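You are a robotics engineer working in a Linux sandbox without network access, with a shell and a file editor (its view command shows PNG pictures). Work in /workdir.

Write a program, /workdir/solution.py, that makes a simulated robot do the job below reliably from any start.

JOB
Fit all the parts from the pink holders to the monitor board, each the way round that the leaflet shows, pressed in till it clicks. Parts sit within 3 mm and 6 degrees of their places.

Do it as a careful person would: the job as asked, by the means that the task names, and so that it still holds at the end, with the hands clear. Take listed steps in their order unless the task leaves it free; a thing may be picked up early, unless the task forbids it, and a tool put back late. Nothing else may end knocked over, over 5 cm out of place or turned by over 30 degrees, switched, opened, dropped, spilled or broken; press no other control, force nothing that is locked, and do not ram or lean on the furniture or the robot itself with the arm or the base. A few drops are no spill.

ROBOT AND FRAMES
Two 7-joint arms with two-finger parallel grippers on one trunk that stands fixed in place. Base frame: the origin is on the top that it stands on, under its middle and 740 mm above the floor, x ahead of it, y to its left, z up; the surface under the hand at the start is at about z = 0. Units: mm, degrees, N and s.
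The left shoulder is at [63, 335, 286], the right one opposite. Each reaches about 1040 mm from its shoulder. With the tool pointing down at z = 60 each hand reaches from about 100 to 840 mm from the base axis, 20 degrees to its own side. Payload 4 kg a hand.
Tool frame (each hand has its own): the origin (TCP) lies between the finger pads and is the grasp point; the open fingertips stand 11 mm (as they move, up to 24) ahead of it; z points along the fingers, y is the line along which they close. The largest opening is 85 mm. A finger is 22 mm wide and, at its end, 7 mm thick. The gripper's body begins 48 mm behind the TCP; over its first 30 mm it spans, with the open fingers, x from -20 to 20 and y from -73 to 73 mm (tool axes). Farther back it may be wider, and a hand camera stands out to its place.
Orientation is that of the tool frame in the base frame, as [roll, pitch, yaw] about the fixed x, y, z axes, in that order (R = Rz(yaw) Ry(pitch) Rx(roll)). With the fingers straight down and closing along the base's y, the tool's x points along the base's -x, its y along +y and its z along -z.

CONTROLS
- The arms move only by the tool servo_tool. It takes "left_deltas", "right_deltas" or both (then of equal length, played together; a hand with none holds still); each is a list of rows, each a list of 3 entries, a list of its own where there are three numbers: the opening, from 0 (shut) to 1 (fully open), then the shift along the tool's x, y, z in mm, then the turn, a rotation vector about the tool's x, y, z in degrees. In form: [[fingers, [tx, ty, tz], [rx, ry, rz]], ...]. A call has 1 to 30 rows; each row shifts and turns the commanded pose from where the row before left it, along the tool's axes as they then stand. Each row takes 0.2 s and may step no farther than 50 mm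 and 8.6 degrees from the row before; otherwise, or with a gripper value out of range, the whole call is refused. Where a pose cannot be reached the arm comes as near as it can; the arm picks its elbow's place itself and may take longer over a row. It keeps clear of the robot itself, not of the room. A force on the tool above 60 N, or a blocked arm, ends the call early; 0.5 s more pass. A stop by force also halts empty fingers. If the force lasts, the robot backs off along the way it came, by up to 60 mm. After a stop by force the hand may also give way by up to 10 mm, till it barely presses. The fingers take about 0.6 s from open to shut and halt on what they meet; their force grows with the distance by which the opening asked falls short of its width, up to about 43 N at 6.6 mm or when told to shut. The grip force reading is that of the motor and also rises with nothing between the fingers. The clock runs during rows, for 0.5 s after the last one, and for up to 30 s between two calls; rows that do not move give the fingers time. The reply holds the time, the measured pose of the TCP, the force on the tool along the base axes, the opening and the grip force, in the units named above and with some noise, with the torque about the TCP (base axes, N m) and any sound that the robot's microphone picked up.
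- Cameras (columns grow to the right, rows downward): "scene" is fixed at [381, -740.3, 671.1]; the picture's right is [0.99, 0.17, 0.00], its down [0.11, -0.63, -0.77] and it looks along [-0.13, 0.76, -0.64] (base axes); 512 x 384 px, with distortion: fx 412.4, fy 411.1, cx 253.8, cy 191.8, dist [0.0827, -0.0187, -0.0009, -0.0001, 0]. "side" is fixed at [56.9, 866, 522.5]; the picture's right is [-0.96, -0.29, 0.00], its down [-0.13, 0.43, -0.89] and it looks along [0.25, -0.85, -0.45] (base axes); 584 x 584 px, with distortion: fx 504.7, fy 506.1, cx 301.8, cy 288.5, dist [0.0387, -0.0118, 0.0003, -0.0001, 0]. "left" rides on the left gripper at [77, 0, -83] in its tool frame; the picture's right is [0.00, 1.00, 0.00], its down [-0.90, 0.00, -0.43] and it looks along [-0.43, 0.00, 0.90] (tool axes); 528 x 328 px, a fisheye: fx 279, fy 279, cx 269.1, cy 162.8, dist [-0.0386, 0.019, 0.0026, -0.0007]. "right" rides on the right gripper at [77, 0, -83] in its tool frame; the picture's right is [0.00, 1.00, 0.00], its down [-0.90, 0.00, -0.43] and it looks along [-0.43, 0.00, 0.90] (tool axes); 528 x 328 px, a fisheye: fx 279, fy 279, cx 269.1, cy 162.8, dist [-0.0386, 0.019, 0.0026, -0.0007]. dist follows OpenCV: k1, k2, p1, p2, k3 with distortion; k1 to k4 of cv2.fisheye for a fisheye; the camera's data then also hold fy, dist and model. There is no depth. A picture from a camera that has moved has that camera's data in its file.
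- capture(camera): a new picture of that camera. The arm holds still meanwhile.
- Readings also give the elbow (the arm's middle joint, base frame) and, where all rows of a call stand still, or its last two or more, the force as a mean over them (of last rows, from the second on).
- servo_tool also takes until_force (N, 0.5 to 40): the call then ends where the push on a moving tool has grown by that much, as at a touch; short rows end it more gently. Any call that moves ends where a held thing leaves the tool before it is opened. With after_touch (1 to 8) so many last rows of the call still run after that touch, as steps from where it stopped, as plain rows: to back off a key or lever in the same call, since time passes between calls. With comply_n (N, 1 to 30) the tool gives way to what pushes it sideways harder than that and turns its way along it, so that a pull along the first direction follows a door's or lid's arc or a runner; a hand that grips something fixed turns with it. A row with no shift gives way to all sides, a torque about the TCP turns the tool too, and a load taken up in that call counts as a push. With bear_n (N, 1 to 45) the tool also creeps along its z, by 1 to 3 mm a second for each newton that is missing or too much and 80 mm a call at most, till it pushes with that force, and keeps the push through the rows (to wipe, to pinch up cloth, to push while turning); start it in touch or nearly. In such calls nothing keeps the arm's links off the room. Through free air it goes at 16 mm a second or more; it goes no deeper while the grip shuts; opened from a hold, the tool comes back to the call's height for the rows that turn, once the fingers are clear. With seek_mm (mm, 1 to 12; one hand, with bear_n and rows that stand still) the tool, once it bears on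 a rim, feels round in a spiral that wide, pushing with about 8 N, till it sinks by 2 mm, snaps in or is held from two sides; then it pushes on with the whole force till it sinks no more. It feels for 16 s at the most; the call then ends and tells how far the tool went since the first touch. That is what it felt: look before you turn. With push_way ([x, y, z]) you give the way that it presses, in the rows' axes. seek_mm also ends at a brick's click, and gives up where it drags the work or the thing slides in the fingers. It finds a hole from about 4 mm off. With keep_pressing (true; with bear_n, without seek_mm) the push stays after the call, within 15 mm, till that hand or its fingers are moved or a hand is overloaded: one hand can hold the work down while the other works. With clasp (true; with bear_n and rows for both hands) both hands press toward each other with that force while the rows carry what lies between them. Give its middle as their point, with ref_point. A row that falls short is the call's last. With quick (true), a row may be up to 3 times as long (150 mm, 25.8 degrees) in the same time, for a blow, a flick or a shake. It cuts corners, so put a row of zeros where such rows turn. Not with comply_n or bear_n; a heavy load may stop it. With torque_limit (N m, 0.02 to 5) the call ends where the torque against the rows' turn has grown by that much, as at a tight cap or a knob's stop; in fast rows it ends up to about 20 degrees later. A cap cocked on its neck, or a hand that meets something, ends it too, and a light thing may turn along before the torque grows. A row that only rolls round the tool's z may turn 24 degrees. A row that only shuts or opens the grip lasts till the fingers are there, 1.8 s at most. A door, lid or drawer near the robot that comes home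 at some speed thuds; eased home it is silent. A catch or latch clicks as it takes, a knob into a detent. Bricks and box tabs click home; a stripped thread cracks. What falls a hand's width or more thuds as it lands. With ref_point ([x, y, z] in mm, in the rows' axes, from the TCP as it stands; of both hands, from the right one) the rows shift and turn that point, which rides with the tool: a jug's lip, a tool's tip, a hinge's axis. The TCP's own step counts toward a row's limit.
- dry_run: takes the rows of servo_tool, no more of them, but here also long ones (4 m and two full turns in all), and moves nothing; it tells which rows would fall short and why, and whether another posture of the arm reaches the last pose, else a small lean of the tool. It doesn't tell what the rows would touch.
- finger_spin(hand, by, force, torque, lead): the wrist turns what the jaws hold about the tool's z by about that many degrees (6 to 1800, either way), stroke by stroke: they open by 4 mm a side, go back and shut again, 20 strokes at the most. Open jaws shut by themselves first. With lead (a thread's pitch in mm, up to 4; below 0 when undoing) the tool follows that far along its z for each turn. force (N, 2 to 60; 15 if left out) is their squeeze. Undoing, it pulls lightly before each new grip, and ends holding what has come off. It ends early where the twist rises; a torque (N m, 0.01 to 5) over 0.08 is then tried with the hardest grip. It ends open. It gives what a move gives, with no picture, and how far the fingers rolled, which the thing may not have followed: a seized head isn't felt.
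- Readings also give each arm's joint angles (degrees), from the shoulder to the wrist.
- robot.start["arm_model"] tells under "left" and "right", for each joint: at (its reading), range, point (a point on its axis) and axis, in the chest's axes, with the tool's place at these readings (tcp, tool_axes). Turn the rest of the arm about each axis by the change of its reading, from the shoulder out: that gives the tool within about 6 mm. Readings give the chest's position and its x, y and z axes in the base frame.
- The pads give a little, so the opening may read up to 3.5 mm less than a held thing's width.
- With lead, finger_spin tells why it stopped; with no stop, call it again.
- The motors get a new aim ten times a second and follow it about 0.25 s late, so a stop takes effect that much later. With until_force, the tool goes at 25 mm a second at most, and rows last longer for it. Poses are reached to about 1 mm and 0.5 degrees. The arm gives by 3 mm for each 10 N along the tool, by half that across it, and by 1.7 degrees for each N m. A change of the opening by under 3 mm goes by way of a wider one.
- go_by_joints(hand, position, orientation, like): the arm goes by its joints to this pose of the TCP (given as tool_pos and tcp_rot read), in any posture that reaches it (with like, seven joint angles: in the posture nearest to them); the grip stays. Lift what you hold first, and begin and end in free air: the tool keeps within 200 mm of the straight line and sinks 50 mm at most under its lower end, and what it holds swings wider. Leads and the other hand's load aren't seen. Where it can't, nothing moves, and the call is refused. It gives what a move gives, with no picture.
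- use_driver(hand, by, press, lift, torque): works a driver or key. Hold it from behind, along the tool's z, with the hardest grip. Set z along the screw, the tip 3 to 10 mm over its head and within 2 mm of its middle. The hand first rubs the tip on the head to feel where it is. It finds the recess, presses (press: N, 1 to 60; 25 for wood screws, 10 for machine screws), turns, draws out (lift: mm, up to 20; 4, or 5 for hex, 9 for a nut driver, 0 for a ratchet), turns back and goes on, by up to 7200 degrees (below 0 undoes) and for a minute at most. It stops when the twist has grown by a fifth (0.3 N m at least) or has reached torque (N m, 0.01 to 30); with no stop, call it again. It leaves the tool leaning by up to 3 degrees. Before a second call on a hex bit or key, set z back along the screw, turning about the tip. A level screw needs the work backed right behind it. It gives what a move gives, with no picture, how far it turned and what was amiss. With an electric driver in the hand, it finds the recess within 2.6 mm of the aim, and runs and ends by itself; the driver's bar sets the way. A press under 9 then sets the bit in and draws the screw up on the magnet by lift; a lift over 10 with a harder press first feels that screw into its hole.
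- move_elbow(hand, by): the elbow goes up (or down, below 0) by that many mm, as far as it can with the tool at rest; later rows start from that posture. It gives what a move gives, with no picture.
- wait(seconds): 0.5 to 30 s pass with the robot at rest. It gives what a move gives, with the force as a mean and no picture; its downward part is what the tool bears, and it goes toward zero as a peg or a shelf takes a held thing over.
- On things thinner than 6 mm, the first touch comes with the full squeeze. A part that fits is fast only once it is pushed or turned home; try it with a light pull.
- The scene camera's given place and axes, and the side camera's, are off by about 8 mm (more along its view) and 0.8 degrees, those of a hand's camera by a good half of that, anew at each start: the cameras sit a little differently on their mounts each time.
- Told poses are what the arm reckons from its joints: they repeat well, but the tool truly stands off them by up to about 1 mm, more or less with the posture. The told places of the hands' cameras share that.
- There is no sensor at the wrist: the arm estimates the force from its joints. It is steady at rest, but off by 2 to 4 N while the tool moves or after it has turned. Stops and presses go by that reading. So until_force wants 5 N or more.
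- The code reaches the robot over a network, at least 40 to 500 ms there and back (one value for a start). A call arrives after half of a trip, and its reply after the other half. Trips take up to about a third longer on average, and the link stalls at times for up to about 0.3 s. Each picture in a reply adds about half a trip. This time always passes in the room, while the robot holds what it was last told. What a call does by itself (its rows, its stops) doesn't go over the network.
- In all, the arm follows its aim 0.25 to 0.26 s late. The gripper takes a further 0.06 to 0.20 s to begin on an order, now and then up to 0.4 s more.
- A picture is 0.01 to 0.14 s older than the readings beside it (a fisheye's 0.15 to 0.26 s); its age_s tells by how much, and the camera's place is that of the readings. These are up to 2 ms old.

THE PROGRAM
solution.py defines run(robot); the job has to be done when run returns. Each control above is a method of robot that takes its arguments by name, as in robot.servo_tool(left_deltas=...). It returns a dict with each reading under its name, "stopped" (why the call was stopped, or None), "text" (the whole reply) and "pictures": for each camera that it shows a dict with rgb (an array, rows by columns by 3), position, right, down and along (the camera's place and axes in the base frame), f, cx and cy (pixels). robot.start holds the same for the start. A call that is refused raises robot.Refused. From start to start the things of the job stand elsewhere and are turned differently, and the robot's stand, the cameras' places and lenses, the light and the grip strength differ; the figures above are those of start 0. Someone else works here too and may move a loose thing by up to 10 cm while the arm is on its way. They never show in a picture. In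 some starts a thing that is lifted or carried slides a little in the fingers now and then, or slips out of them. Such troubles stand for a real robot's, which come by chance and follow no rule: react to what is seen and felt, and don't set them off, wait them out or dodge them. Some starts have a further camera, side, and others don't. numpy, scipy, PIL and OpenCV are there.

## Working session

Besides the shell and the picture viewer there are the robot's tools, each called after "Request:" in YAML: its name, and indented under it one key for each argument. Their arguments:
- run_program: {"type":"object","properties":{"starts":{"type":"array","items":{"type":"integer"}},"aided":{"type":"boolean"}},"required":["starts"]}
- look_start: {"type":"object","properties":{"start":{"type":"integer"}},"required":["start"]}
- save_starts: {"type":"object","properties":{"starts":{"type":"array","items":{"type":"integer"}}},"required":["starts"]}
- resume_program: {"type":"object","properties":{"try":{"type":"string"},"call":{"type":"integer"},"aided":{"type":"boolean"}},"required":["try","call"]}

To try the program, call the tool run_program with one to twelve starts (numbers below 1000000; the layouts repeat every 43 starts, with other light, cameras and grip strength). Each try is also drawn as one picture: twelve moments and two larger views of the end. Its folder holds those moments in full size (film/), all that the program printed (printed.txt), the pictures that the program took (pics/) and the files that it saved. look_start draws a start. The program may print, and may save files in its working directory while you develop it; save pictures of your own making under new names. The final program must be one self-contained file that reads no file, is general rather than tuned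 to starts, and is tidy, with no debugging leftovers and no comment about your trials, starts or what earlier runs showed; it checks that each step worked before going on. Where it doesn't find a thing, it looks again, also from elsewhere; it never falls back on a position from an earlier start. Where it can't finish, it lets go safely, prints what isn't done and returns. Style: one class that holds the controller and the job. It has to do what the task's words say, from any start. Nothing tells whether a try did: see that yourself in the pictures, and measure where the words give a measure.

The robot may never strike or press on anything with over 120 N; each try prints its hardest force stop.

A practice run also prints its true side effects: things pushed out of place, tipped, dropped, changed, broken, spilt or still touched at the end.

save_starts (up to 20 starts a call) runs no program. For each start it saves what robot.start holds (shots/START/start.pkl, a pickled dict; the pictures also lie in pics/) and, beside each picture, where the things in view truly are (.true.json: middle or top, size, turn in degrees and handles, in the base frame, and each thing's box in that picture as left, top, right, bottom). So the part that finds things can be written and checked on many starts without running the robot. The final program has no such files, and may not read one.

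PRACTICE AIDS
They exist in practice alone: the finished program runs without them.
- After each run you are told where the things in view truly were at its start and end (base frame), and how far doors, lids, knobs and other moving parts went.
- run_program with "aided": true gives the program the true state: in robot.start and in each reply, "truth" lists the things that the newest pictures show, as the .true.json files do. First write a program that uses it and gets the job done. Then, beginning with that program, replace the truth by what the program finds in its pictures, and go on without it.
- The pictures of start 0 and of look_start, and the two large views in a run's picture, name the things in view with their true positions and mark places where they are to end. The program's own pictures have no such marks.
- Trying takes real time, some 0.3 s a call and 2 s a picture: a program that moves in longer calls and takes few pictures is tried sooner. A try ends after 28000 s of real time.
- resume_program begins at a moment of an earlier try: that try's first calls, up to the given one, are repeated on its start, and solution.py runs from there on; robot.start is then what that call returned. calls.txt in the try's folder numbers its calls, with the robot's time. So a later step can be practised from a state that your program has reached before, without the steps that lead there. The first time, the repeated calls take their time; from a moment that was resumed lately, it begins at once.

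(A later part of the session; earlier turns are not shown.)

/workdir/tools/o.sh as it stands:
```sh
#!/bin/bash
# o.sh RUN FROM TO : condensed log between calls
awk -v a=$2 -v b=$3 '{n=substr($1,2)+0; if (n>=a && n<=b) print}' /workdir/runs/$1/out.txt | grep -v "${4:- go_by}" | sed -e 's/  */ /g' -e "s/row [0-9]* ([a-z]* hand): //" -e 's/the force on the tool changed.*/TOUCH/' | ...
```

Request:
run_program:
  starts: [35,38,12,25,40,34,31,14]
  aided: true

```text
start 35: the program ran to its end; ended at 1838 s after 844 calls; force stops 0; side effects: none; picture: runs/025_start35/film.png
truly, at the start (base frame, mm): cell sensing card middle [275.0, 277.0, 26.0], turned -90.0 degrees; cell sensing card middle [395.0, -267.0, 26.0], turned 90.0 degrees; cell sensing card middle [333.0, -267.0, 26.0], turned -90.0 degrees; purple controller module middle [343.0, 210.0, 14.0], turned -154.0 degrees; display module middle [422.0, 360.0, 10.0], turned 156.0 degrees; red clock module middle [197.0, -223.0, 13.0], turned 169.0 degrees; round black buzzer middle [317.0, 341.0, 11.0], turned -101.0 degrees; silver knob middle [258.0, -366.0, 9.0], turned 160.0 degrees; blue relay middle [132.0, 185.0, 17.0], turned 155.0 degrees; blue relay middle [391.0, -130.0, 12.0], turned 4.0 degrees; red blade fuse middle [180.0, 327.0, 2.0], turned 87.0 degrees; yellow blade fuse middle [426.0, -123.0, 2.0], turned 84.0 degrees; green terminal plug middle [127.0, -51.0, 12.0], turned 94.0 degrees; orange terminal plug middle [40.0, 135.0, 12.0], turned 118.0 degrees; monitor board leaflet middle [552.0, 22.0, 133.0], turned -90.0 degrees; monitor main board middle [305.0, 5.0, 19.0], turned -90.0 degrees
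truly, at the end (base frame, mm): cell sensing card middle [255.0, 1.0, 36.0], turned -90.0 degrees; cell sensing card middle [311.0, 2.0, 36.0], turned -90.0 degrees; cell sensing card middle [283.0, 2.0, 37.0], turned -90.0 degrees; purple controller module middle [301.0, 77.0, 28.0], turned -90.0 degrees; display module middle [349.0, 65.0, 28.0], turned -90.0 degrees; red clock module middle [347.0, -85.0, 27.0], turned -90.0 degrees; round black buzzer middle [349.0, -41.0, 29.0], turned -90.0 degrees; silver knob middle [349.0, -1.0, 34.0], turned -42.0 degrees; blue relay middle [263.0, -49.0, 34.0], turned -90.0 degrees; blue relay middle [305.0, -48.0, 34.0], turned -90.0 degrees; red blade fuse middle [305.0, -88.0, 28.0], turned -90.0 degrees; yellow blade fuse middle [263.0, -88.0, 28.0], turned -90.0 degrees; green terminal plug middle [255.0, 93.0, 29.0], turned 90.0 degrees; orange terminal plug middle [255.0, 53.0, 28.0], turned -90.0 degrees; yellow banana plug middle [165.0, -516.0, 7.0], turned -90.0 degrees; blue banana plug middle [245.0, -509.0, 7.0], turned -90.0 degrees
truly, parts that move: door lever turns from 0 (shut) to 40 (open) degrees: -0 at the start, -0 to -0 on the way, -0 at the end
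[337] knob: it is not where it was
[691] yellow fuse: it is in its socket but has not clicked
[844] All parts are fitted.

start 38: the program ran to its end; ended at 1334 s after 640 calls; force stops 0; side effects: none; picture: runs/025_start38/film.png
truly, at the start (base frame, mm): cell sensing card middle [325.0, 327.0, 26.0], turned -90.0 degrees; cell sensing card middle [445.0, -217.0, 26.0], turned 90.0 degrees; cell sensing card middle [383.0, -217.0, 26.0], turned -90.0 degrees; purple controller module middle [483.0, 205.0, 9.0], turned -16.0 degrees; display module middle [123.0, 72.0, 10.0], turned 102.0 degrees; red clock module middle [344.0, -314.0, 8.0], turned 74.0 degrees; round black buzzer middle [232.0, 172.0, 11.0], turned -16.0 degrees; silver knob middle [414.0, -167.0, 14.0], turned -35.0 degrees; blue relay middle [224.0, 415.0, 17.0], turned 96.0 degrees; blue relay middle [287.0, -135.0, 22.0], turned 142.0 degrees; red blade fuse middle [213.0, 43.0, 2.0], turned 84.0 degrees; yellow blade fuse middle [372.0, -110.0, 7.0], turned -70.0 degrees; green terminal plug middle [140.0, -60.0, 12.0], turned -107.0 degrees; orange terminal plug middle [203.0, -36.0, 12.0], turned 55.0 degrees; monitor board leaflet middle [617.0, 55.0, 133.0], turned -90.0 degrees; monitor main board middle [355.0, 55.0, 19.0], turned -90.0 degrees
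truly, at the end (base frame, mm): cell sensing card middle [304.0, 51.0, 36.0], turned -90.0 degrees; cell sensing card middle [360.0, 51.0, 36.0], turned -90.0 degrees; cell sensing card middle [332.0, 52.0, 36.0], turned -90.0 degrees; purple controller module middle [351.0, 127.0, 27.0], turned -90.0 degrees; display module middle [399.0, 115.0, 28.0], turned -90.0 degrees; red clock module middle [396.0, -35.0, 26.0], turned -90.0 degrees; round black buzzer middle [398.0, 9.0, 29.0], turned -90.0 degrees; silver knob middle [398.0, 49.0, 34.0], turned 9.0 degrees; blue relay middle [354.0, 1.0, 34.0], turned -90.0 degrees; blue relay middle [312.0, 1.0, 34.0], turned -91.0 degrees; red blade fuse middle [354.0, -38.0, 28.0], turned -90.0 degrees; yellow blade fuse middle [312.0, -37.0, 29.0], turned -90.0 degrees; green terminal plug middle [305.0, 144.0, 29.0], turned 90.0 degrees; orange terminal plug middle [304.0, 104.0, 28.0], turned -90.0 degrees; yellow banana plug middle [215.0, -467.0, 7.0], turned -90.0 degrees; red banana plug middle [255.0, -437.0, 7.0], turned -90.0 degrees
[640] All parts are fitted.

start 12: the program ran to its end; ended at 1231 s after 578 calls; force stops 0; side effects: none; picture: runs/025_start12/film.png
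truly, at the start (base frame, mm): cell sensing card middle [254.0, 279.0, 26.0], turned -91.0 degrees; cell sensing card middle [404.0, -260.0, 26.0], turned 94.0 degrees; cell sensing card middle [342.0, -263.0, 26.0], turned -86.0 degrees; purple controller module middle [430.0, 61.0, 9.0], turned 63.0 degrees; display module middle [153.0, 189.0, 12.0], turned 42.0 degrees; red clock module middle [11.0, -164.0, 8.0], turned 70.0 degrees; round black buzzer middle [129.0, -139.0, 11.0], turned 164.0 degrees; silver knob middle [378.0, -204.0, 14.0], turned 92.0 degrees; blue relay middle [159.0, -89.0, 17.0], turned -61.0 degrees; blue relay middle [126.0, -184.0, 17.0], turned 42.0 degrees; red blade fuse middle [330.0, 143.0, 2.0], turned -167.0 degrees; yellow blade fuse middle [91.0, -32.0, 2.0], turned -133.0 degrees; green terminal plug middle [250.0, -296.0, 17.0], turned 25.0 degrees; orange terminal plug middle [202.0, 313.0, 17.0], turned -114.0 degrees; monitor board leaflet middle [567.0, 5.0, 133.0], turned -90.0 degrees; pink parts holder middle [312.0, -225.0, 8.0], turned -86.0 degrees
truly, at the end (base frame, mm): cell sensing card middle [282.0, 1.0, 36.0], turned -90.0 degrees; cell sensing card middle [310.0, 1.0, 36.0], turned -90.0 degrees; cell sensing card middle [254.0, 2.0, 36.0], turned -90.0 degrees; purple controller module middle [300.0, 77.0, 28.0], turned -90.0 degrees; display module middle [348.0, 65.0, 28.0], turned -90.0 degrees; red clock module middle [345.0, -86.0, 26.0], turned -90.0 degrees; round black buzzer middle [347.0, -41.0, 29.0], turned -90.0 degrees; silver knob middle [348.0, -1.0, 34.0], turned -31.0 degrees; blue relay middle [261.0, -49.0, 34.0], turned -91.0 degrees; blue relay middle [303.0, -49.0, 34.0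], turned -89.0 degrees; red blade fuse middle [303.0, -88.0, 28.0], turned -90.0 degrees; yellow blade fuse middle [152.0, -83.0, 2.0], turned -61.0 degrees; green terminal plug middle [250.0, -296.0, 17.0], turned 25.0 degrees; orange terminal plug middle [198.0, 315.0, 17.0], turned -115.0 degrees; monitor main board middle [304.0, 5.0, 19.0], turned -90.0 degrees; yellow banana plug middle [165.0, -517.0, 7.0], turned -90.0 degrees
[571] yellow fuse: the arm finds no way
[571] yellow fuse: the arm finds no way
[571] yellow fuse: the arm finds no way
[571] yellow fuse: the arm finds no way
[571] yellow fuse: the arm finds no way
[571] yellow fuse: the arm finds no way
[571] yellow fuse: the arm finds no way
[571] yellow fuse: the arm finds no way
[571] yellow fuse: the arm finds no way
[571] yellow fuse: the arm finds no way
[571] yellow fuse: the arm finds no way
[571] putting a part aside: the arm finds no way
[578] parking the left hand: the arm finds no way
[578] Not fitted: yellow fuse, orange plug, green plug.

start 25: the program ran to its end; ended at 1790 s after 723 calls; force stops 0; side effects: none; picture: runs/025_start25/film.png
truly, at the start (base frame, mm): cell sensing card middle [275.0, 277.0, 26.0], turned -90.0 degrees; cell sensing card middle [396.0, -323.0, 26.0], turned 81.0 degrees; cell sensing card middle [335.0, -312.0, 26.0], turned -99.0 degrees; purple controller module middle [34.0, 226.0, 9.0], turned -34.0 degrees; display module middle [393.0, 336.0, 12.0], turned 118.0 degrees; red clock module middle [73.0, -225.0, 8.0], turned 53.0 degrees; round black buzzer middle [98.0, -37.0, 11.0], turned -46.0 degrees; silver knob middle [149.0, -42.0, 9.0], turned 5.0 degrees; blue relay middle [150.0, 284.0, 8.0], turned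 89.0 degrees; blue relay middle [134.0, 72.0, 17.0], turned 157.0 degrees; red blade fuse middle [249.0, 336.0, 2.0], turned -58.0 degrees; yellow blade fuse middle [291.0, -172.0, 2.0], turned -14.0 degrees; green terminal plug middle [346.0, -211.0, 17.0], turned 75.0 degrees; orange terminal plug middle [148.0, 20.0, 12.0], turned -71.0 degrees; monitor board leaflet middle [567.0, 5.0, 133.0], turned -90.0 degrees; monitor main board middle [305.0, 5.0, 19.0], turned -90.0 degrees
truly, at the end (base frame, mm): cell sensing card middle [310.0, 2.0, 36.0], turned -90.0 degrees; cell sensing card middle [282.0, 2.0, 36.0], turned -90.0 degrees; cell sensing card middle [254.0, 2.0, 36.0], turned -90.0 degrees; purple controller module middle [300.0, 78.0, 27.0], turned -90.0 degrees; display module middle [348.0, 65.0, 28.0], turned -90.0 degrees; red clock module middle [345.0, -85.0, 26.0], turned -90.0 degrees; round black buzzer middle [348.0, -41.0, 29.0], turned -90.0 degrees; silver knob middle [348.0, -1.0, 34.0], turned 164.0 degrees; blue relay middle [304.0, -48.0, 34.0], turned -91.0 degrees; blue relay middle [262.0, -48.0, 34.0], turned -90.0 degrees; red blade fuse middle [303.0, -87.0, 28.0], turned -90.0 degrees; yellow blade fuse middle [261.0, -88.0, 28.0], turned 90.0 degrees; green terminal plug middle [254.0, 94.0, 29.0], turned -90.0 degrees; orange terminal plug middle [254.0, 54.0, 29.0], turned -90.0 degrees; yellow banana plug middle [165.0, -517.0, 7.0], turned -90.0 degrees; blue banana plug middle [245.0, -510.0, 7.0], turned -90.0 degrees
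[213] controller: the arm finds no way
[260] clock: the arm finds no way
[723] All parts are fitted.

start 40: the program ran to its end; ended at 860 s after 377 calls; force stops 0; side effects: none; picture: runs/025_start40/film.png
truly, at the start (base frame, mm): cell sensing card middle [275.0, 277.0, 26.0], turned -90.0 degrees; cell sensing card middle [409.0, -283.0, 26.0], turned 88.0 degrees; cell sensing card middle [347.0, -281.0, 26.0], turned -92.0 degrees; purple controller module middle [119.0, 208.0, 9.0], turned 34.0 degrees; display module middle [306.0, 356.0, 10.0], turned 70.0 degrees; red clock module middle [280.0, -275.0, 16.0], turned -9.0 degrees; round black buzzer middle [428.0, 15.0, 11.0], turned 31.0 degrees; silver knob middle [88.0, -45.0, 9.0], turned 30.0 degrees; blue relay middle [233.0, 220.0, 22.0], turned 148.0 degrees; blue relay middle [108.0, -163.0, 17.0], turned -118.0 degrees; red blade fuse middle [313.0, 234.0, 7.0], turned -90.0 degrees; yellow blade fuse middle [142.0, -72.0, 2.0], turned -35.0 degrees; green terminal plug middle [266.0, -171.0, 17.0], turned -133.0 degrees; orange terminal plug middle [100.0, 2.0, 12.0], turned -154.0 degrees; monitor board leaflet middle [567.0, 5.0, 133.0], turned -90.0 degrees; pink parts holder middle [320.0, -240.0, 8.0], turned -92.0 degrees
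truly, at the end (base frame, mm): cell sensing card middle [255.0, 1.0, 36.0], turned -90.0 degrees; cell sensing card middle [311.0, 2.0, 36.0], turned -90.0 degrees; cell sensing card middle [283.0, 1.0, 35.0], turned -90.0 degrees; purple controller module middle [127.0, 272.0, 8.0], turned 39.0 degrees; display module middle [349.0, 65.0, 28.0], turned -90.0 degrees; red clock module middle [279.0, -275.0, 16.0], turned -9.0 degrees; round black buzzer middle [428.0, 15.0, 11.0], turned 31.0 degrees; silver knob middle [88.0, -45.0, 9.0], turned 30.0 degrees; blue relay middle [233.0, 220.0, 22.0], turned 148.0 degrees; blue relay middle [108.0, -163.0, 17.0], turned -118.0 degrees; red blade fuse middle [313.0, 234.0, 7.0], turned -90.0 degrees; yellow blade fuse middle [142.0, -72.0, 2.0], turned -35.0 degrees; green terminal plug middle [265.0, -170.0, 17.0], turned -134.0 degrees; orange terminal plug middle [100.0, 2.0, 12.0], turned -154.0 degrees; yellow banana plug middle [165.0, -516.0, 7.0], turned -90.0 degrees; blue banana plug middle [245.0, -509.0, 7.0], turned -90.0 degrees
[223] controller: the fingers missed it
[235] controller: it is not where it was
[287] controller: the arm finds no way
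[296] controller: the arm finds no way
[306] controller: the arm finds no way
[315] controller: the arm finds no way
[325] controller: the arm finds no way
[334] controller: the arm finds no way
[344] controller: the arm finds no way
[355] controller: the arm finds no way
[364] controller: the arm finds no way
[374] controller: the arm finds no way
[377] Not fitted: controller, clock, buzzer, knob, relay, relay, red fuse, yellow fuse, orange plug, green plug.

start 34: the program ran to its end; ended at 1791 s after 815 calls; force stops 0; side effects: none; picture: runs/025_start34/film.png
truly, at the start (base frame, mm): cell sensing card middle [278.0, 368.0, 26.0], turned -87.0 degrees; cell sensing card middle [395.0, -167.0, 26.0], turned 90.0 degrees; cell sensing card middle [333.0, -167.0, 26.0], turned -90.0 degrees; purple controller module middle [182.0, 311.0, 12.0], turned -42.0 degrees; display module middle [486.0, 437.0, 10.0], turned 138.0 degrees; red clock module middle [126.0, -12.0, 8.0], turned 72.0 degrees; round black buzzer middle [424.0, 330.0, 17.0], turned -124.0 degrees; silver knob middle [149.0, 228.0, 9.0], turned 118.0 degrees; blue relay middle [185.0, 141.0, 17.0], turned -147.0 degrees; blue relay middle [148.0, 74.0, 17.0], turned 75.0 degrees; red blade fuse middle [86.0, 203.0, 2.0], turned 77.0 degrees; yellow blade fuse middle [200.0, -44.0, 6.0], turned 114.0 degrees; green terminal plug middle [121.0, -123.0, 12.0], turned 57.0 degrees; orange terminal plug middle [434.0, 261.0, 17.0], turned -151.0 degrees; monitor board leaflet middle [561.0, 91.0, 133.0], turned -90.0 degrees; monitor main board middle [305.0, 105.0, 19.0], turned -90.0 degrees
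truly, at the end (base frame, mm): cell sensing card middle [310.0, 100.0, 36.0], turned -89.0 degrees; cell sensing card middle [282.0, 100.0, 36.0], turned -89.0 degrees; cell sensing card middle [254.0, 100.0, 36.0], turned -89.0 degrees; purple controller module middle [299.0, 176.0, 27.0], turned -89.0 degrees; display module middle [347.0, 165.0, 28.0], turned -89.0 degrees; red clock module middle [347.0, 15.0, 26.0], turned -89.0 degrees; round black buzzer middle [348.0, 59.0, 29.0], turned 91.0 degrees; silver knob middle [348.0, 99.0, 34.0], turned 40.0 degrees; blue relay middle [262.0, 49.0, 34.0], turned -89.0 degrees; blue relay middle [304.0, 50.0, 34.0], turned -89.0 degrees; red blade fuse middle [305.0, 11.0, 28.0], turned -89.0 degrees; yellow blade fuse middle [263.0, 10.0, 28.0], turned -89.0 degrees; green terminal plug middle [252.0, 191.0, 29.0], turned -89.0 degrees; orange terminal plug middle [253.0, 151.0, 29.0], turned 91.0 degrees; yellow banana plug middle [165.0, -416.0, 7.0], turned -90.0 degrees; cell test jig middle [392.0, -625.0, 29.0], turned -90.0 degrees
[395] buzzer: it slipped out of the fingers
[815] All parts are fitted.

start 31: the program ran to its end; ended at 1518 s after 619 calls; force stops 0; side effects: none; picture: runs/025_start31/film.png
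truly, at the start (base frame, mm): cell sensing card middle [280.0, 309.0, 26.0], turned -100.0 degrees; cell sensing card middle [395.0, -267.0, 26.0], turned 90.0 degrees; cell sensing card middle [333.0, -267.0, 26.0], turned -90.0 degrees; purple controller module middle [105.0, -59.0, 9.0], turned 82.0 degrees; display module middle [159.0, 106.0, 10.0], turned -119.0 degrees; red clock module middle [250.0, -359.0, 8.0], turned -166.0 degrees; round black buzzer middle [163.0, -71.0, 11.0], turned 169.0 degrees; silver knob middle [199.0, -276.0, 14.0], turned 73.0 degrees; blue relay middle [100.0, 231.0, 17.0], turned -88.0 degrees; blue relay middle [75.0, -154.0, 17.0], turned -154.0 degrees; red blade fuse middle [436.0, 103.0, 2.0], turned -50.0 degrees; yellow blade fuse middle [494.0, -296.0, 2.0], turned -116.0 degrees; green terminal plug middle [335.0, -133.0, 6.0], turned 165.0 degrees; orange terminal plug middle [363.0, 190.0, 17.0], turned 169.0 degrees; monitor board leaflet middle [564.0, 10.0, 133.0], turned -90.0 degrees; monitor main board middle [305.0, 5.0, 19.0], turned -90.0 degrees
truly, at the end (base frame, mm): cell sensing card middle [280.0, 309.0, 26.0], turned -100.0 degrees; cell sensing card middle [311.0, 1.0, 36.0], turned -90.0 degrees; cell sensing card middle [283.0, 1.0, 36.0], turned -90.0 degrees; purple controller module middle [105.0, -59.0, 9.0], turned 82.0 degrees; display module middle [159.0, 106.0, 10.0], turned -119.0 degrees; red clock module middle [250.0, -359.0, 8.0], turned -166.0 degrees; round black buzzer middle [163.0, -71.0, 11.0], turned 169.0 degrees; silver knob middle [199.0, -276.0, 14.0], turned 73.0 degrees; blue relay middle [100.0, 231.0, 17.0], turned -88.0 degrees; blue relay middle [75.0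, -154.0, 17.0], turned -154.0 degrees; red blade fuse middle [436.0, 103.0, 2.0], turned -50.0 degrees; yellow blade fuse middle [494.0, -296.0, 2.0], turned -116.0 degrees; green terminal plug middle [335.0, -133.0, 6.0], turned 165.0 degrees; orange terminal plug middle [363.0, 190.0, 17.0], turned 169.0 degrees; yellow banana plug middle [165.0, -516.0, 7.0], turned -90.0 degrees; blue banana plug middle [245.0, -509.0, 7.0], turned -90.0 degrees
[64] card: it is not in sight
[95] card: it is not in sight
[128] card: it is not in sight
[261] card: it is not in sight
[293] card: it is not in sight
[325] card: it is not in sight
[358] card: it is not in sight
[391] card: it is not in sight
[424] card: it is not in sight
[456] card: it is not in sight
[489] card: it is not in sight
[521] card: it is not in sight
[553] card: it is not in sight
[586] card: it is not in sight
[618] card: it is not in sight
[619] Not fitted: card, display, controller, clock, buzzer, knob, relay, relay, red fuse, yellow fuse, orange plug, green plug.

start 14: the program ran to its end; ended at 1643 s after 777 calls; force stops 0; side effects: none; picture: runs/025_start14/film.png
truly, at the start (base frame, mm): cell sensing card middle [295.0, 338.0, 26.0], turned -95.0 degrees; cell sensing card middle [447.0, -210.0, 26.0], turned 90.0 degrees; cell sensing card middle [385.0, -209.0, 26.0], turned -90.0 degrees; purple controller module middle [291.0, 428.0, 9.0], turned -139.0 degrees; display module middle [444.0, 333.0, 12.0], turned 172.0 degrees; red clock module middle [402.0, -156.0, 13.0], turned -7.0 degrees; round black buzzer middle [185.0, 394.0, 12.0], turned -94.0 degrees; silver knob middle [529.0, -250.0, 9.0], turned -167.0 degrees; blue relay middle [178.0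, 67.0, 17.0], turned -179.0 degrees; blue relay middle [369.0, -324.0, 17.0], turned -59.0 degrees; red blade fuse middle [388.0, 206.0, 5.0], turned 2.0 degrees; yellow blade fuse middle [83.0, -38.0, 2.0], turned 98.0 degrees; green terminal plug middle [126.0, 76.0, 12.0], turned -37.0 degrees; orange terminal plug middle [151.0, -65.0, 12.0], turned 16.0 degrees; monitor main board middle [355.0, 55.0, 19.0], turned -90.0 degrees; monitor board leaflet middle [604.0, 6.0, 133.0], turned -90.0 degrees
truly, at the end (base frame, mm): cell sensing card middle [305.0, 51.0, 36.0], turned -90.0 degrees; cell sensing card middle [361.0, 51.0, 36.0], turned -90.0 degrees; cell sensing card middle [333.0, 51.0, 36.0], turned -90.0 degrees; purple controller module middle [351.0, 127.0, 27.0], turned -90.0 degrees; display module middle [399.0, 115.0, 28.0], turned -90.0 degrees; red clock module middle [397.0, -35.0, 27.0], turned -90.0 degrees; round black buzzer middle [399.0, 9.0, 29.0], turned 90.0 degrees; silver knob middle [399.0, 49.0, 34.0], turned -166.0 degrees; blue relay middle [355.0, 1.0, 34.0], turned -91.0 degrees; blue relay middle [313.0, 1.0, 34.0], turned -91.0 degrees; red blade fuse middle [355.0, -37.0, 28.0], turned 90.0 degrees; yellow blade fuse middle [313.0, -38.0, 28.0], turned 90.0 degrees; green terminal plug middle [305.0, 143.0, 29.0], turned 91.0 degrees; orange terminal plug middle [305.0, 103.0, 28.0], turned -90.0 degrees; yellow banana plug middle [215.0, -466.0, 7.0], turned -90.0 degrees; red banana plug middle [255.0, -436.0, 7.0], turned -90.0 degrees
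truly, parts that move: door lever turns from 0 (shut) to 40 (open) degrees: -0 at the start, -0 to -0 on the way, -0 at the end
[293] buzzer: the fingers missed it
[307] buzzer: it is not where it was
[541] red fuse: the fingers missed it
[620] yellow fuse: it is not where it was
[777] All parts are fitted.
```

```bash
cd /workdir; for r in runs/025_*; do tail -1 $r/out.txt | cut -c1-200; done
```

```text
[578] real 1219 s {'servo_tool': [212, 431.4], 'go_by_joints': [136, 315.9], 'wait': [115, 79.7], 'capture': [115, 121.4]}
[777] real 1431 s {'go_by_joints': [203, 439.4], 'servo_tool': [243, 396.2], 'wait': [163, 94.0], 'capture': [163, 140.8]}
[723] real 1454 s {'servo_tool': [249, 493.5], 'go_by_joints': [182, 411.8], 'wait': [146, 115.0], 'capture': [146, 156.6]}
[619] real 1613 s {'go_by_joints': [225, 507.4], 'servo_tool': [30, 49.6], 'wait': [182, 95.1], 'capture': [182, 158.8]}
[815] real 1640 s {'go_by_joints': [210, 490.0], 'wait': [157, 105.8], 'capture': [157, 153.6], 'servo_tool': [287, 563.3]}
[844] real 1687 s {'go_by_joints': [208, 463.2], 'servo_tool': [296, 618.9], 'wait': [169, 119.9], 'capture': [169, 172.0]}
[640] real 1250 s {'servo_tool': [233, 474.5], 'go_by_joints': [149, 328.7], 'wait': [129, 81.9], 'capture': [129, 112.3]}
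[377] real 896 s {'go_by_joints': [122, 301.2], 'wait': [92, 75.9], 'capture': [92, 114.5], 'servo_tool': [65, 121.9]}
```

```bash
cd /workdir; tools/py tools/fin.py 025_start{35,38,25,34,14}; tools/o.sh 025_start12 552 578 XXX | grep -v wait | cut -c1-210; echo; tools/o.sh 025_start40 276 306 XXX | grep -E "choose|REF|!!" | cut -c1-220; tools/o.sh 025_start31 30 64 | grep -E "card|survey|calib" | cut -c1-170
```

```text
025_start35 14 | controller [0.0, 0.0, 1.4, 2.0, 0.0] | relay [-1.0, 0.0, 0.0, 5.0, 0.0]
025_start38 14 | yellow fuse [-1.0, 0.0, 1.5, 2.0, -0.0]
025_start25 14 | clock [2.0, -1.0, 0.0, 0.0, 0.0] | relay [0.0, 0.0, 0.0, 3.0, -1.0]
025_start34 14 | relay [0.3, -1.0, 0.0, 4.0, 0.0] | green plug [0.1, -0.5, 0.3, 3.0, 0.0]
025_start14 14 | 
[552] go_by l t 1153.9 [56.0, -146.1, 87.0] F [-0.4, -2.0, -0.5] op 84.7 0.0 [ 76 40 -22 97 20 47 -82]
[555] go_by l t 1161.7 [133.5, -20.5, 116.3] F [0.4, -3.1, -1.2] op 84.7 0.1 [ 64 24 -19 118 12 39 26]
[556] go_by l t 1164.1 [147.5, 28.0, 88.0] F [1.1, -3.3, -0.7] op 84.7 0.0 [ 60 24 -17 128 14 30 57]
[558] fit_part yellow fuse q 1.29 e 0.69 [152.9 -83.4 2. ] yaw -61.1 tilt 90 | err [-0.1 0.6 0. ] yaw -61.0 tilt 88 0.2s
[558] spot_part yellow fuse q 1.29 e 0.69 [152.9 -83.4 2. ] yaw -61.1 tilt 90 | err [-0.1 0.6 0. ] yaw -61.0 tilt 88 0.5s
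[558] choose_grip direct True left cost 7.7 w 18 lean -30.0 tilts 60 30 open 33.0 tip [-0. -8.3 9.6] to [261.1 -88. 17.6] 0.4s
[559] servo l t 1168.9 [147.6, 27.9, 88.1] F [1.1, -3.0, -0.8] op 33.1 0.0 [1.07, -3.06, -0.88] 
[560] go_by l t 1175.0 [300.0, 129.7, 145.3] F [-1.4, -0.5, -0.4] op 33.1 0.1 [ 40 15 0 124 0 41 -40]
[561] go_by l t 1182.1 [134.1, -93.9, 88.2] F [-1.1, -2.0, 0.5] op 33.1 0.0 [ 91 66 -29 76 55 104 -166]
[563] track yellow fuse q 1.31 e 0.66 [154.1 -82.7 2. ] yaw 118.9 tilt 90 | err [1.1 1.3 0. ] yaw -61.0 tilt 88 moved [-0.1 0. -1.4] [-0. 0. -0.] 0.1s
[564] servo l {'until_force': 7} t 1186.0 [135.5, -93.3, 52.0] F [0.5, 0.8, 0.1] op 33.1 0.0 
[565] servo l {'until_force': 7} t 1188.1 [135.7, -92.6, 22.6] F [-1.1, 0.7, 0.7] op 33.1 0.0 
[566] servo l {'until_force': 5} t 1190.0 [135.9, -92.9, 21.8] F [1.0, -0.7, 0.9] op 33.1 0.1 TOUCH
[567] servo l t 1191.9 [135.8, -93.0, 22.3] F [1.3, -1.6, 2.3] op 19.4 7.5 [1.14, -1.51, 1.61] 
[568] servo l t 1194.5 [135.7, -92.5, 88.5] F [1.6, 0.0, 0.5] op 19.4 7.6 [1.24, -0.01, -0.29] 
[569] servo l {'until_force': 10} t 1197.5 [135.7, -92.5, 138.7] F [-1.2, 0.1, -2.2] op 19.4 7.5 
[570] servo l {'until_force': 10} t 1200.6 [136.2, -92.5, 189.0] F [0.1, -0.6, 0.5] op 19.4 7.4 
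[571] servo l {'until_force': 10} t 1203.7 [135.6, -92.5, 239.3] F [1.5, -0.6, -0.5] op 19.4 7.1 
[571] !! yellow fuse: the arm finds no way
[571] ===== 11 yellow fuse real 1200 s
[571] !! yellow fuse: the arm finds no way
[571] ===== 11 yellow fuse real 1201 s
[571] !! yellow fuse: the arm finds no way
[571] ===== 11 yellow fuse real 1201 s
[571] !! yellow fuse: the arm finds no way
[571] ===== 11 yellow fuse real 1201 s
[571] !! yellow fuse: the arm finds no way
[571] ===== 11 yellow fuse real 1201 s
[571] !! yellow fuse: the arm finds no way
[571] ===== 11 yellow fuse real 1201 s
[571] !! yellow fuse: the arm finds no way
[571] ===== 11 yellow fuse real 1202 s
[571] !! yellow fuse: the arm finds no way
[571] ===== 11 yellow fuse real 1202 s
[571] !! yellow fuse: the arm finds no way
[571] ===== 11 yellow fuse real 1202 s
[571] !! yellow fuse: the arm finds no way
[571] ===== 11 yellow fuse real 1202 s
[571] !! yellow fuse: the arm finds no way
[571] !! putting a part aside: the arm finds no way
[572] servo l {'until_force': 7} t 1215.1 [134.9, -93.2, 29.7] F [0.0, -0.3, 1.7] op 19.4 6.8 
[573] servo l {'until_force': 5} t 1217.8 [135.9, -92.5, 22.4] F [-0.7, 1.1, 3.2] op 19.4 7.5 
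[574] servo l t 1219.7 [135.7, -92.3, 21.7] F [-1.5, 2.2, 3.1] op 33.1 0.1 [-1.67, 1.79, 3.27] 
[575] servo l t 1222.3 [136.3, -92.5, 87.8] F [-0.5, -1.3, -1.3] op 33.4 0.0 [-0.36, -1.16, -1.66] 
[576] servo l {'until_force': 10} t 1225.3 [136.1, -92.3, 138.3] F [-1.0, 1.2, 1.0] op 33.4 0.2 
[577] servo l {'until_force': 10} t 1228.3 [136.1, -91.7, 188.1] F [0.4, 0.2, -0.9] op 33.4 0.0 
[578] servo l {'until_force': 10} t 1231.3 [135.9, -91.3, 238.6] F [-0.1, 0.4, -0.7] op 33.4 0.1 
[578] !! parking the left hand: the arm finds no way
[578] !! Not fitted: yellow fuse, orange plug, green plug.

[276] REFUSED go_by_joints it found no way there; nothing moved [143.78712484773607, 260.0108018251956, 94.30307023727404] [77.26806754391293, 50.371924024551646, -9.57031979675719, 68.83718121775178,
[278] REFUSED go_by_joints it found no way there; nothing moved [143.78712484773607, 260.0108018251956, 94.30307023727404] [77.26806754391293, 50.371924024551646, -9.57031979675719, 68.83718121775178,
[280] REFUSED go_by_joints it found no way there; nothing moved [143.78712484773607, 260.0108018251956, 94.30307023727404] [77.26806754391293, 50.371924024551646, -9.57031979675719, 68.83718121775178,
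[287] choose_grip direct True right cost 6.5 w 52 lean -45.0 tilts 6 45 open 66.0 tip [0. 1.4 7.4] to [301. 77. 17.6] 0.3s
[287] !! controller: the arm finds no way
[296] choose_grip direct True right cost 7.2 w 52 lean -45.0 tilts 6 45 open 66.0 tip [0. 1.4 7.4] to [301. 77. 17.6] 0.3s
[296] !! controller: the arm finds no way
[306] choose_grip direct True right cost 7.9 w 52 lean -45.0 tilts 6 45 open 66.0 tip [0. 1.4 7.4] to [301. 77. 17.6] 0.3s
[306] !! controller: the arm finds no way
[49] calibrate [ 3.5 -1.4 -7.4] [-0.2 -0.3 0. ] board [304.8 6. ] n 9 6.2s
[64] calibrate [-3.8 1.2 -6.5] [-0.7 0.3 0.7] board [304.7 4.3] n 9 4.3s
[64] fit_part card q 0.21 e 0.17 [466.9 41. 18.2] yaw -70.9 tilt 0 | err [ 71.9 308. -7.8] yaw 90.0 tilt 0 1.9s
[64] fit_part card q -0.01 e 0.04 [213.2 62.6 18.2] yaw -69.6 tilt 0 | err [ -66.8 -246.4 -7.8] yaw -100.0 tilt 0 2.2s
[64] fit_part card q 0.04 e 0.05 [397.7 30.2 18.2] yaw 93.3 tilt 0 | err [ 2.7 297.2 -7.8] yaw 90.0 tilt 0 2.0s
[64] fit_part card q -0.16 e 0.04 [97.7 43.9 18.3] yaw -44.7 tilt 0 | err [-182.3 -265.1 -7.7] yaw -100.0 tilt 0 2.0s
[64] fit_part card q 0.24 e 0.20 [469.6 22.4 18.3] yaw -99.8 tilt 0 | err [ 74.6 289.4 -7.7] yaw 90.0 tilt 0 1.9s
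[64] spot_part card none 20.0s
[64] track card q 0.16 e 0.36 [311.8 1. 34.6] yaw -89.7 tilt 2 | err [-21.2 268. 8.6] yaw -90.0 tilt 0 moved [ 0.1 0.4 -1.2] [-2.4 -0.3 0.2] 0.9s
[64] fit_part card q 0.21 e 0.17 [466.9 41. 18.2] yaw -70.9 tilt 0 | err [ 71.9 308. -7.8] yaw 90.0 tilt 0 2.0s
[64] fit_part card q -0.01 e 0.04 [213.2 62.6 18.2] yaw -69.6 tilt 0 | err [ -66.8 -246.4 -7.8] yaw -100.0 tilt 0 2.0s
[64] fit_part card q 0.04 e 0.05 [397.7 30.2 18.2] yaw 93.3 tilt 0 | err [ 2.7 297.2 -7.8] yaw 90.0 tilt 0 1.9s
[64] fit_part card q -0.16 e 0.04 [97.7 43.9 18.3] yaw -44.7 tilt 0 | err [-182.3 -265.1 -7.7] yaw -100.0 tilt 0 1.6s
[64] fit_part card q 0.24 e 0.20 [469.6 22.4 18.3] yaw -99.8 tilt 0 | err [ 74.6 289.4 -7.7] yaw 90.0 tilt 0 2.0s
[64] spot_part card none 21.0s
[64] track card q 0.11 e 0.31 [285.1 1.4 33.9] yaw -87.1 tilt 1 | err [-47.9 268.4 7.9] yaw -90.0 tilt 0 moved [-0.3 1.7 -2. ] [ 0.4 -0.6 2.9] 1.1s
[64] fit_part card q 0.21 e 0.17 [466.9 41. 18.2] yaw -70.9 tilt 0 | err [ 71.9 308. -7.8] yaw 90.0 tilt 0 0.9s
[64] fit_part card q -0.01 e 0.04 [213.2 62.6 18.2] yaw -69.6 tilt 0 | err [ -66.8 -246.4 -7.8] yaw -100.0 tilt 0 0.9s
[64] fit_part card q 0.04 e 0.05 [397.7 30.2 18.2] yaw 93.3 tilt 0 | err [ 2.7 297.2 -7.8] yaw 90.0 tilt 0 1.4s
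[64] fit_part card q -0.16 e 0.04 [97.7 43.9 18.3] yaw -44.7 tilt 0 | err [-182.3 -265.1 -7.7] yaw -100.0 tilt 0 1.1s
[64] fit_part card q 0.24 e 0.20 [469.6 22.4 18.3] yaw -99.8 tilt 0 | err [ 74.6 289.4 -7.7] yaw 90.0 tilt 0 1.2s
[64] spot_part card none 13.2s
[64] track card q 0.10 e 0.33 [256. 0.9 39.7] yaw -90.5 tilt 0 | err [-77. 267.9 13.7] yaw -90.0 tilt 0 moved [0.1 0.7 3.8] [-0. -0.4 -0.5] 0.8s
[64] survey leaflet [ 678.4 -222.3] holders [array([ 305.6, -226.5]), array([302.7, 263.1])] parts 8 262.2s
[64] !! card: it is not in sight
[64] ===== 0 card real 263 s
```

```bash
cd /workdir; wc -l src/*.py; ls runs | tail -20
```

```text
  129 src/a_models.py
  142 src/b_geometry.py
   95 src/c_hand.py
  347 src/d_vision.py
  201 src/e_survey.py
  358 src/f_plan.py
  625 src/g_job.py
 1897 total
020_start0
020_start11
021_start11
022_start22
022_start26
022_start29
022_start5
023_start22
024_start16
024_start20
024_start27
024_start42
025_start12
025_start14
025_start25
025_start31
025_start34
025_start35
025_start38
025_start40
```

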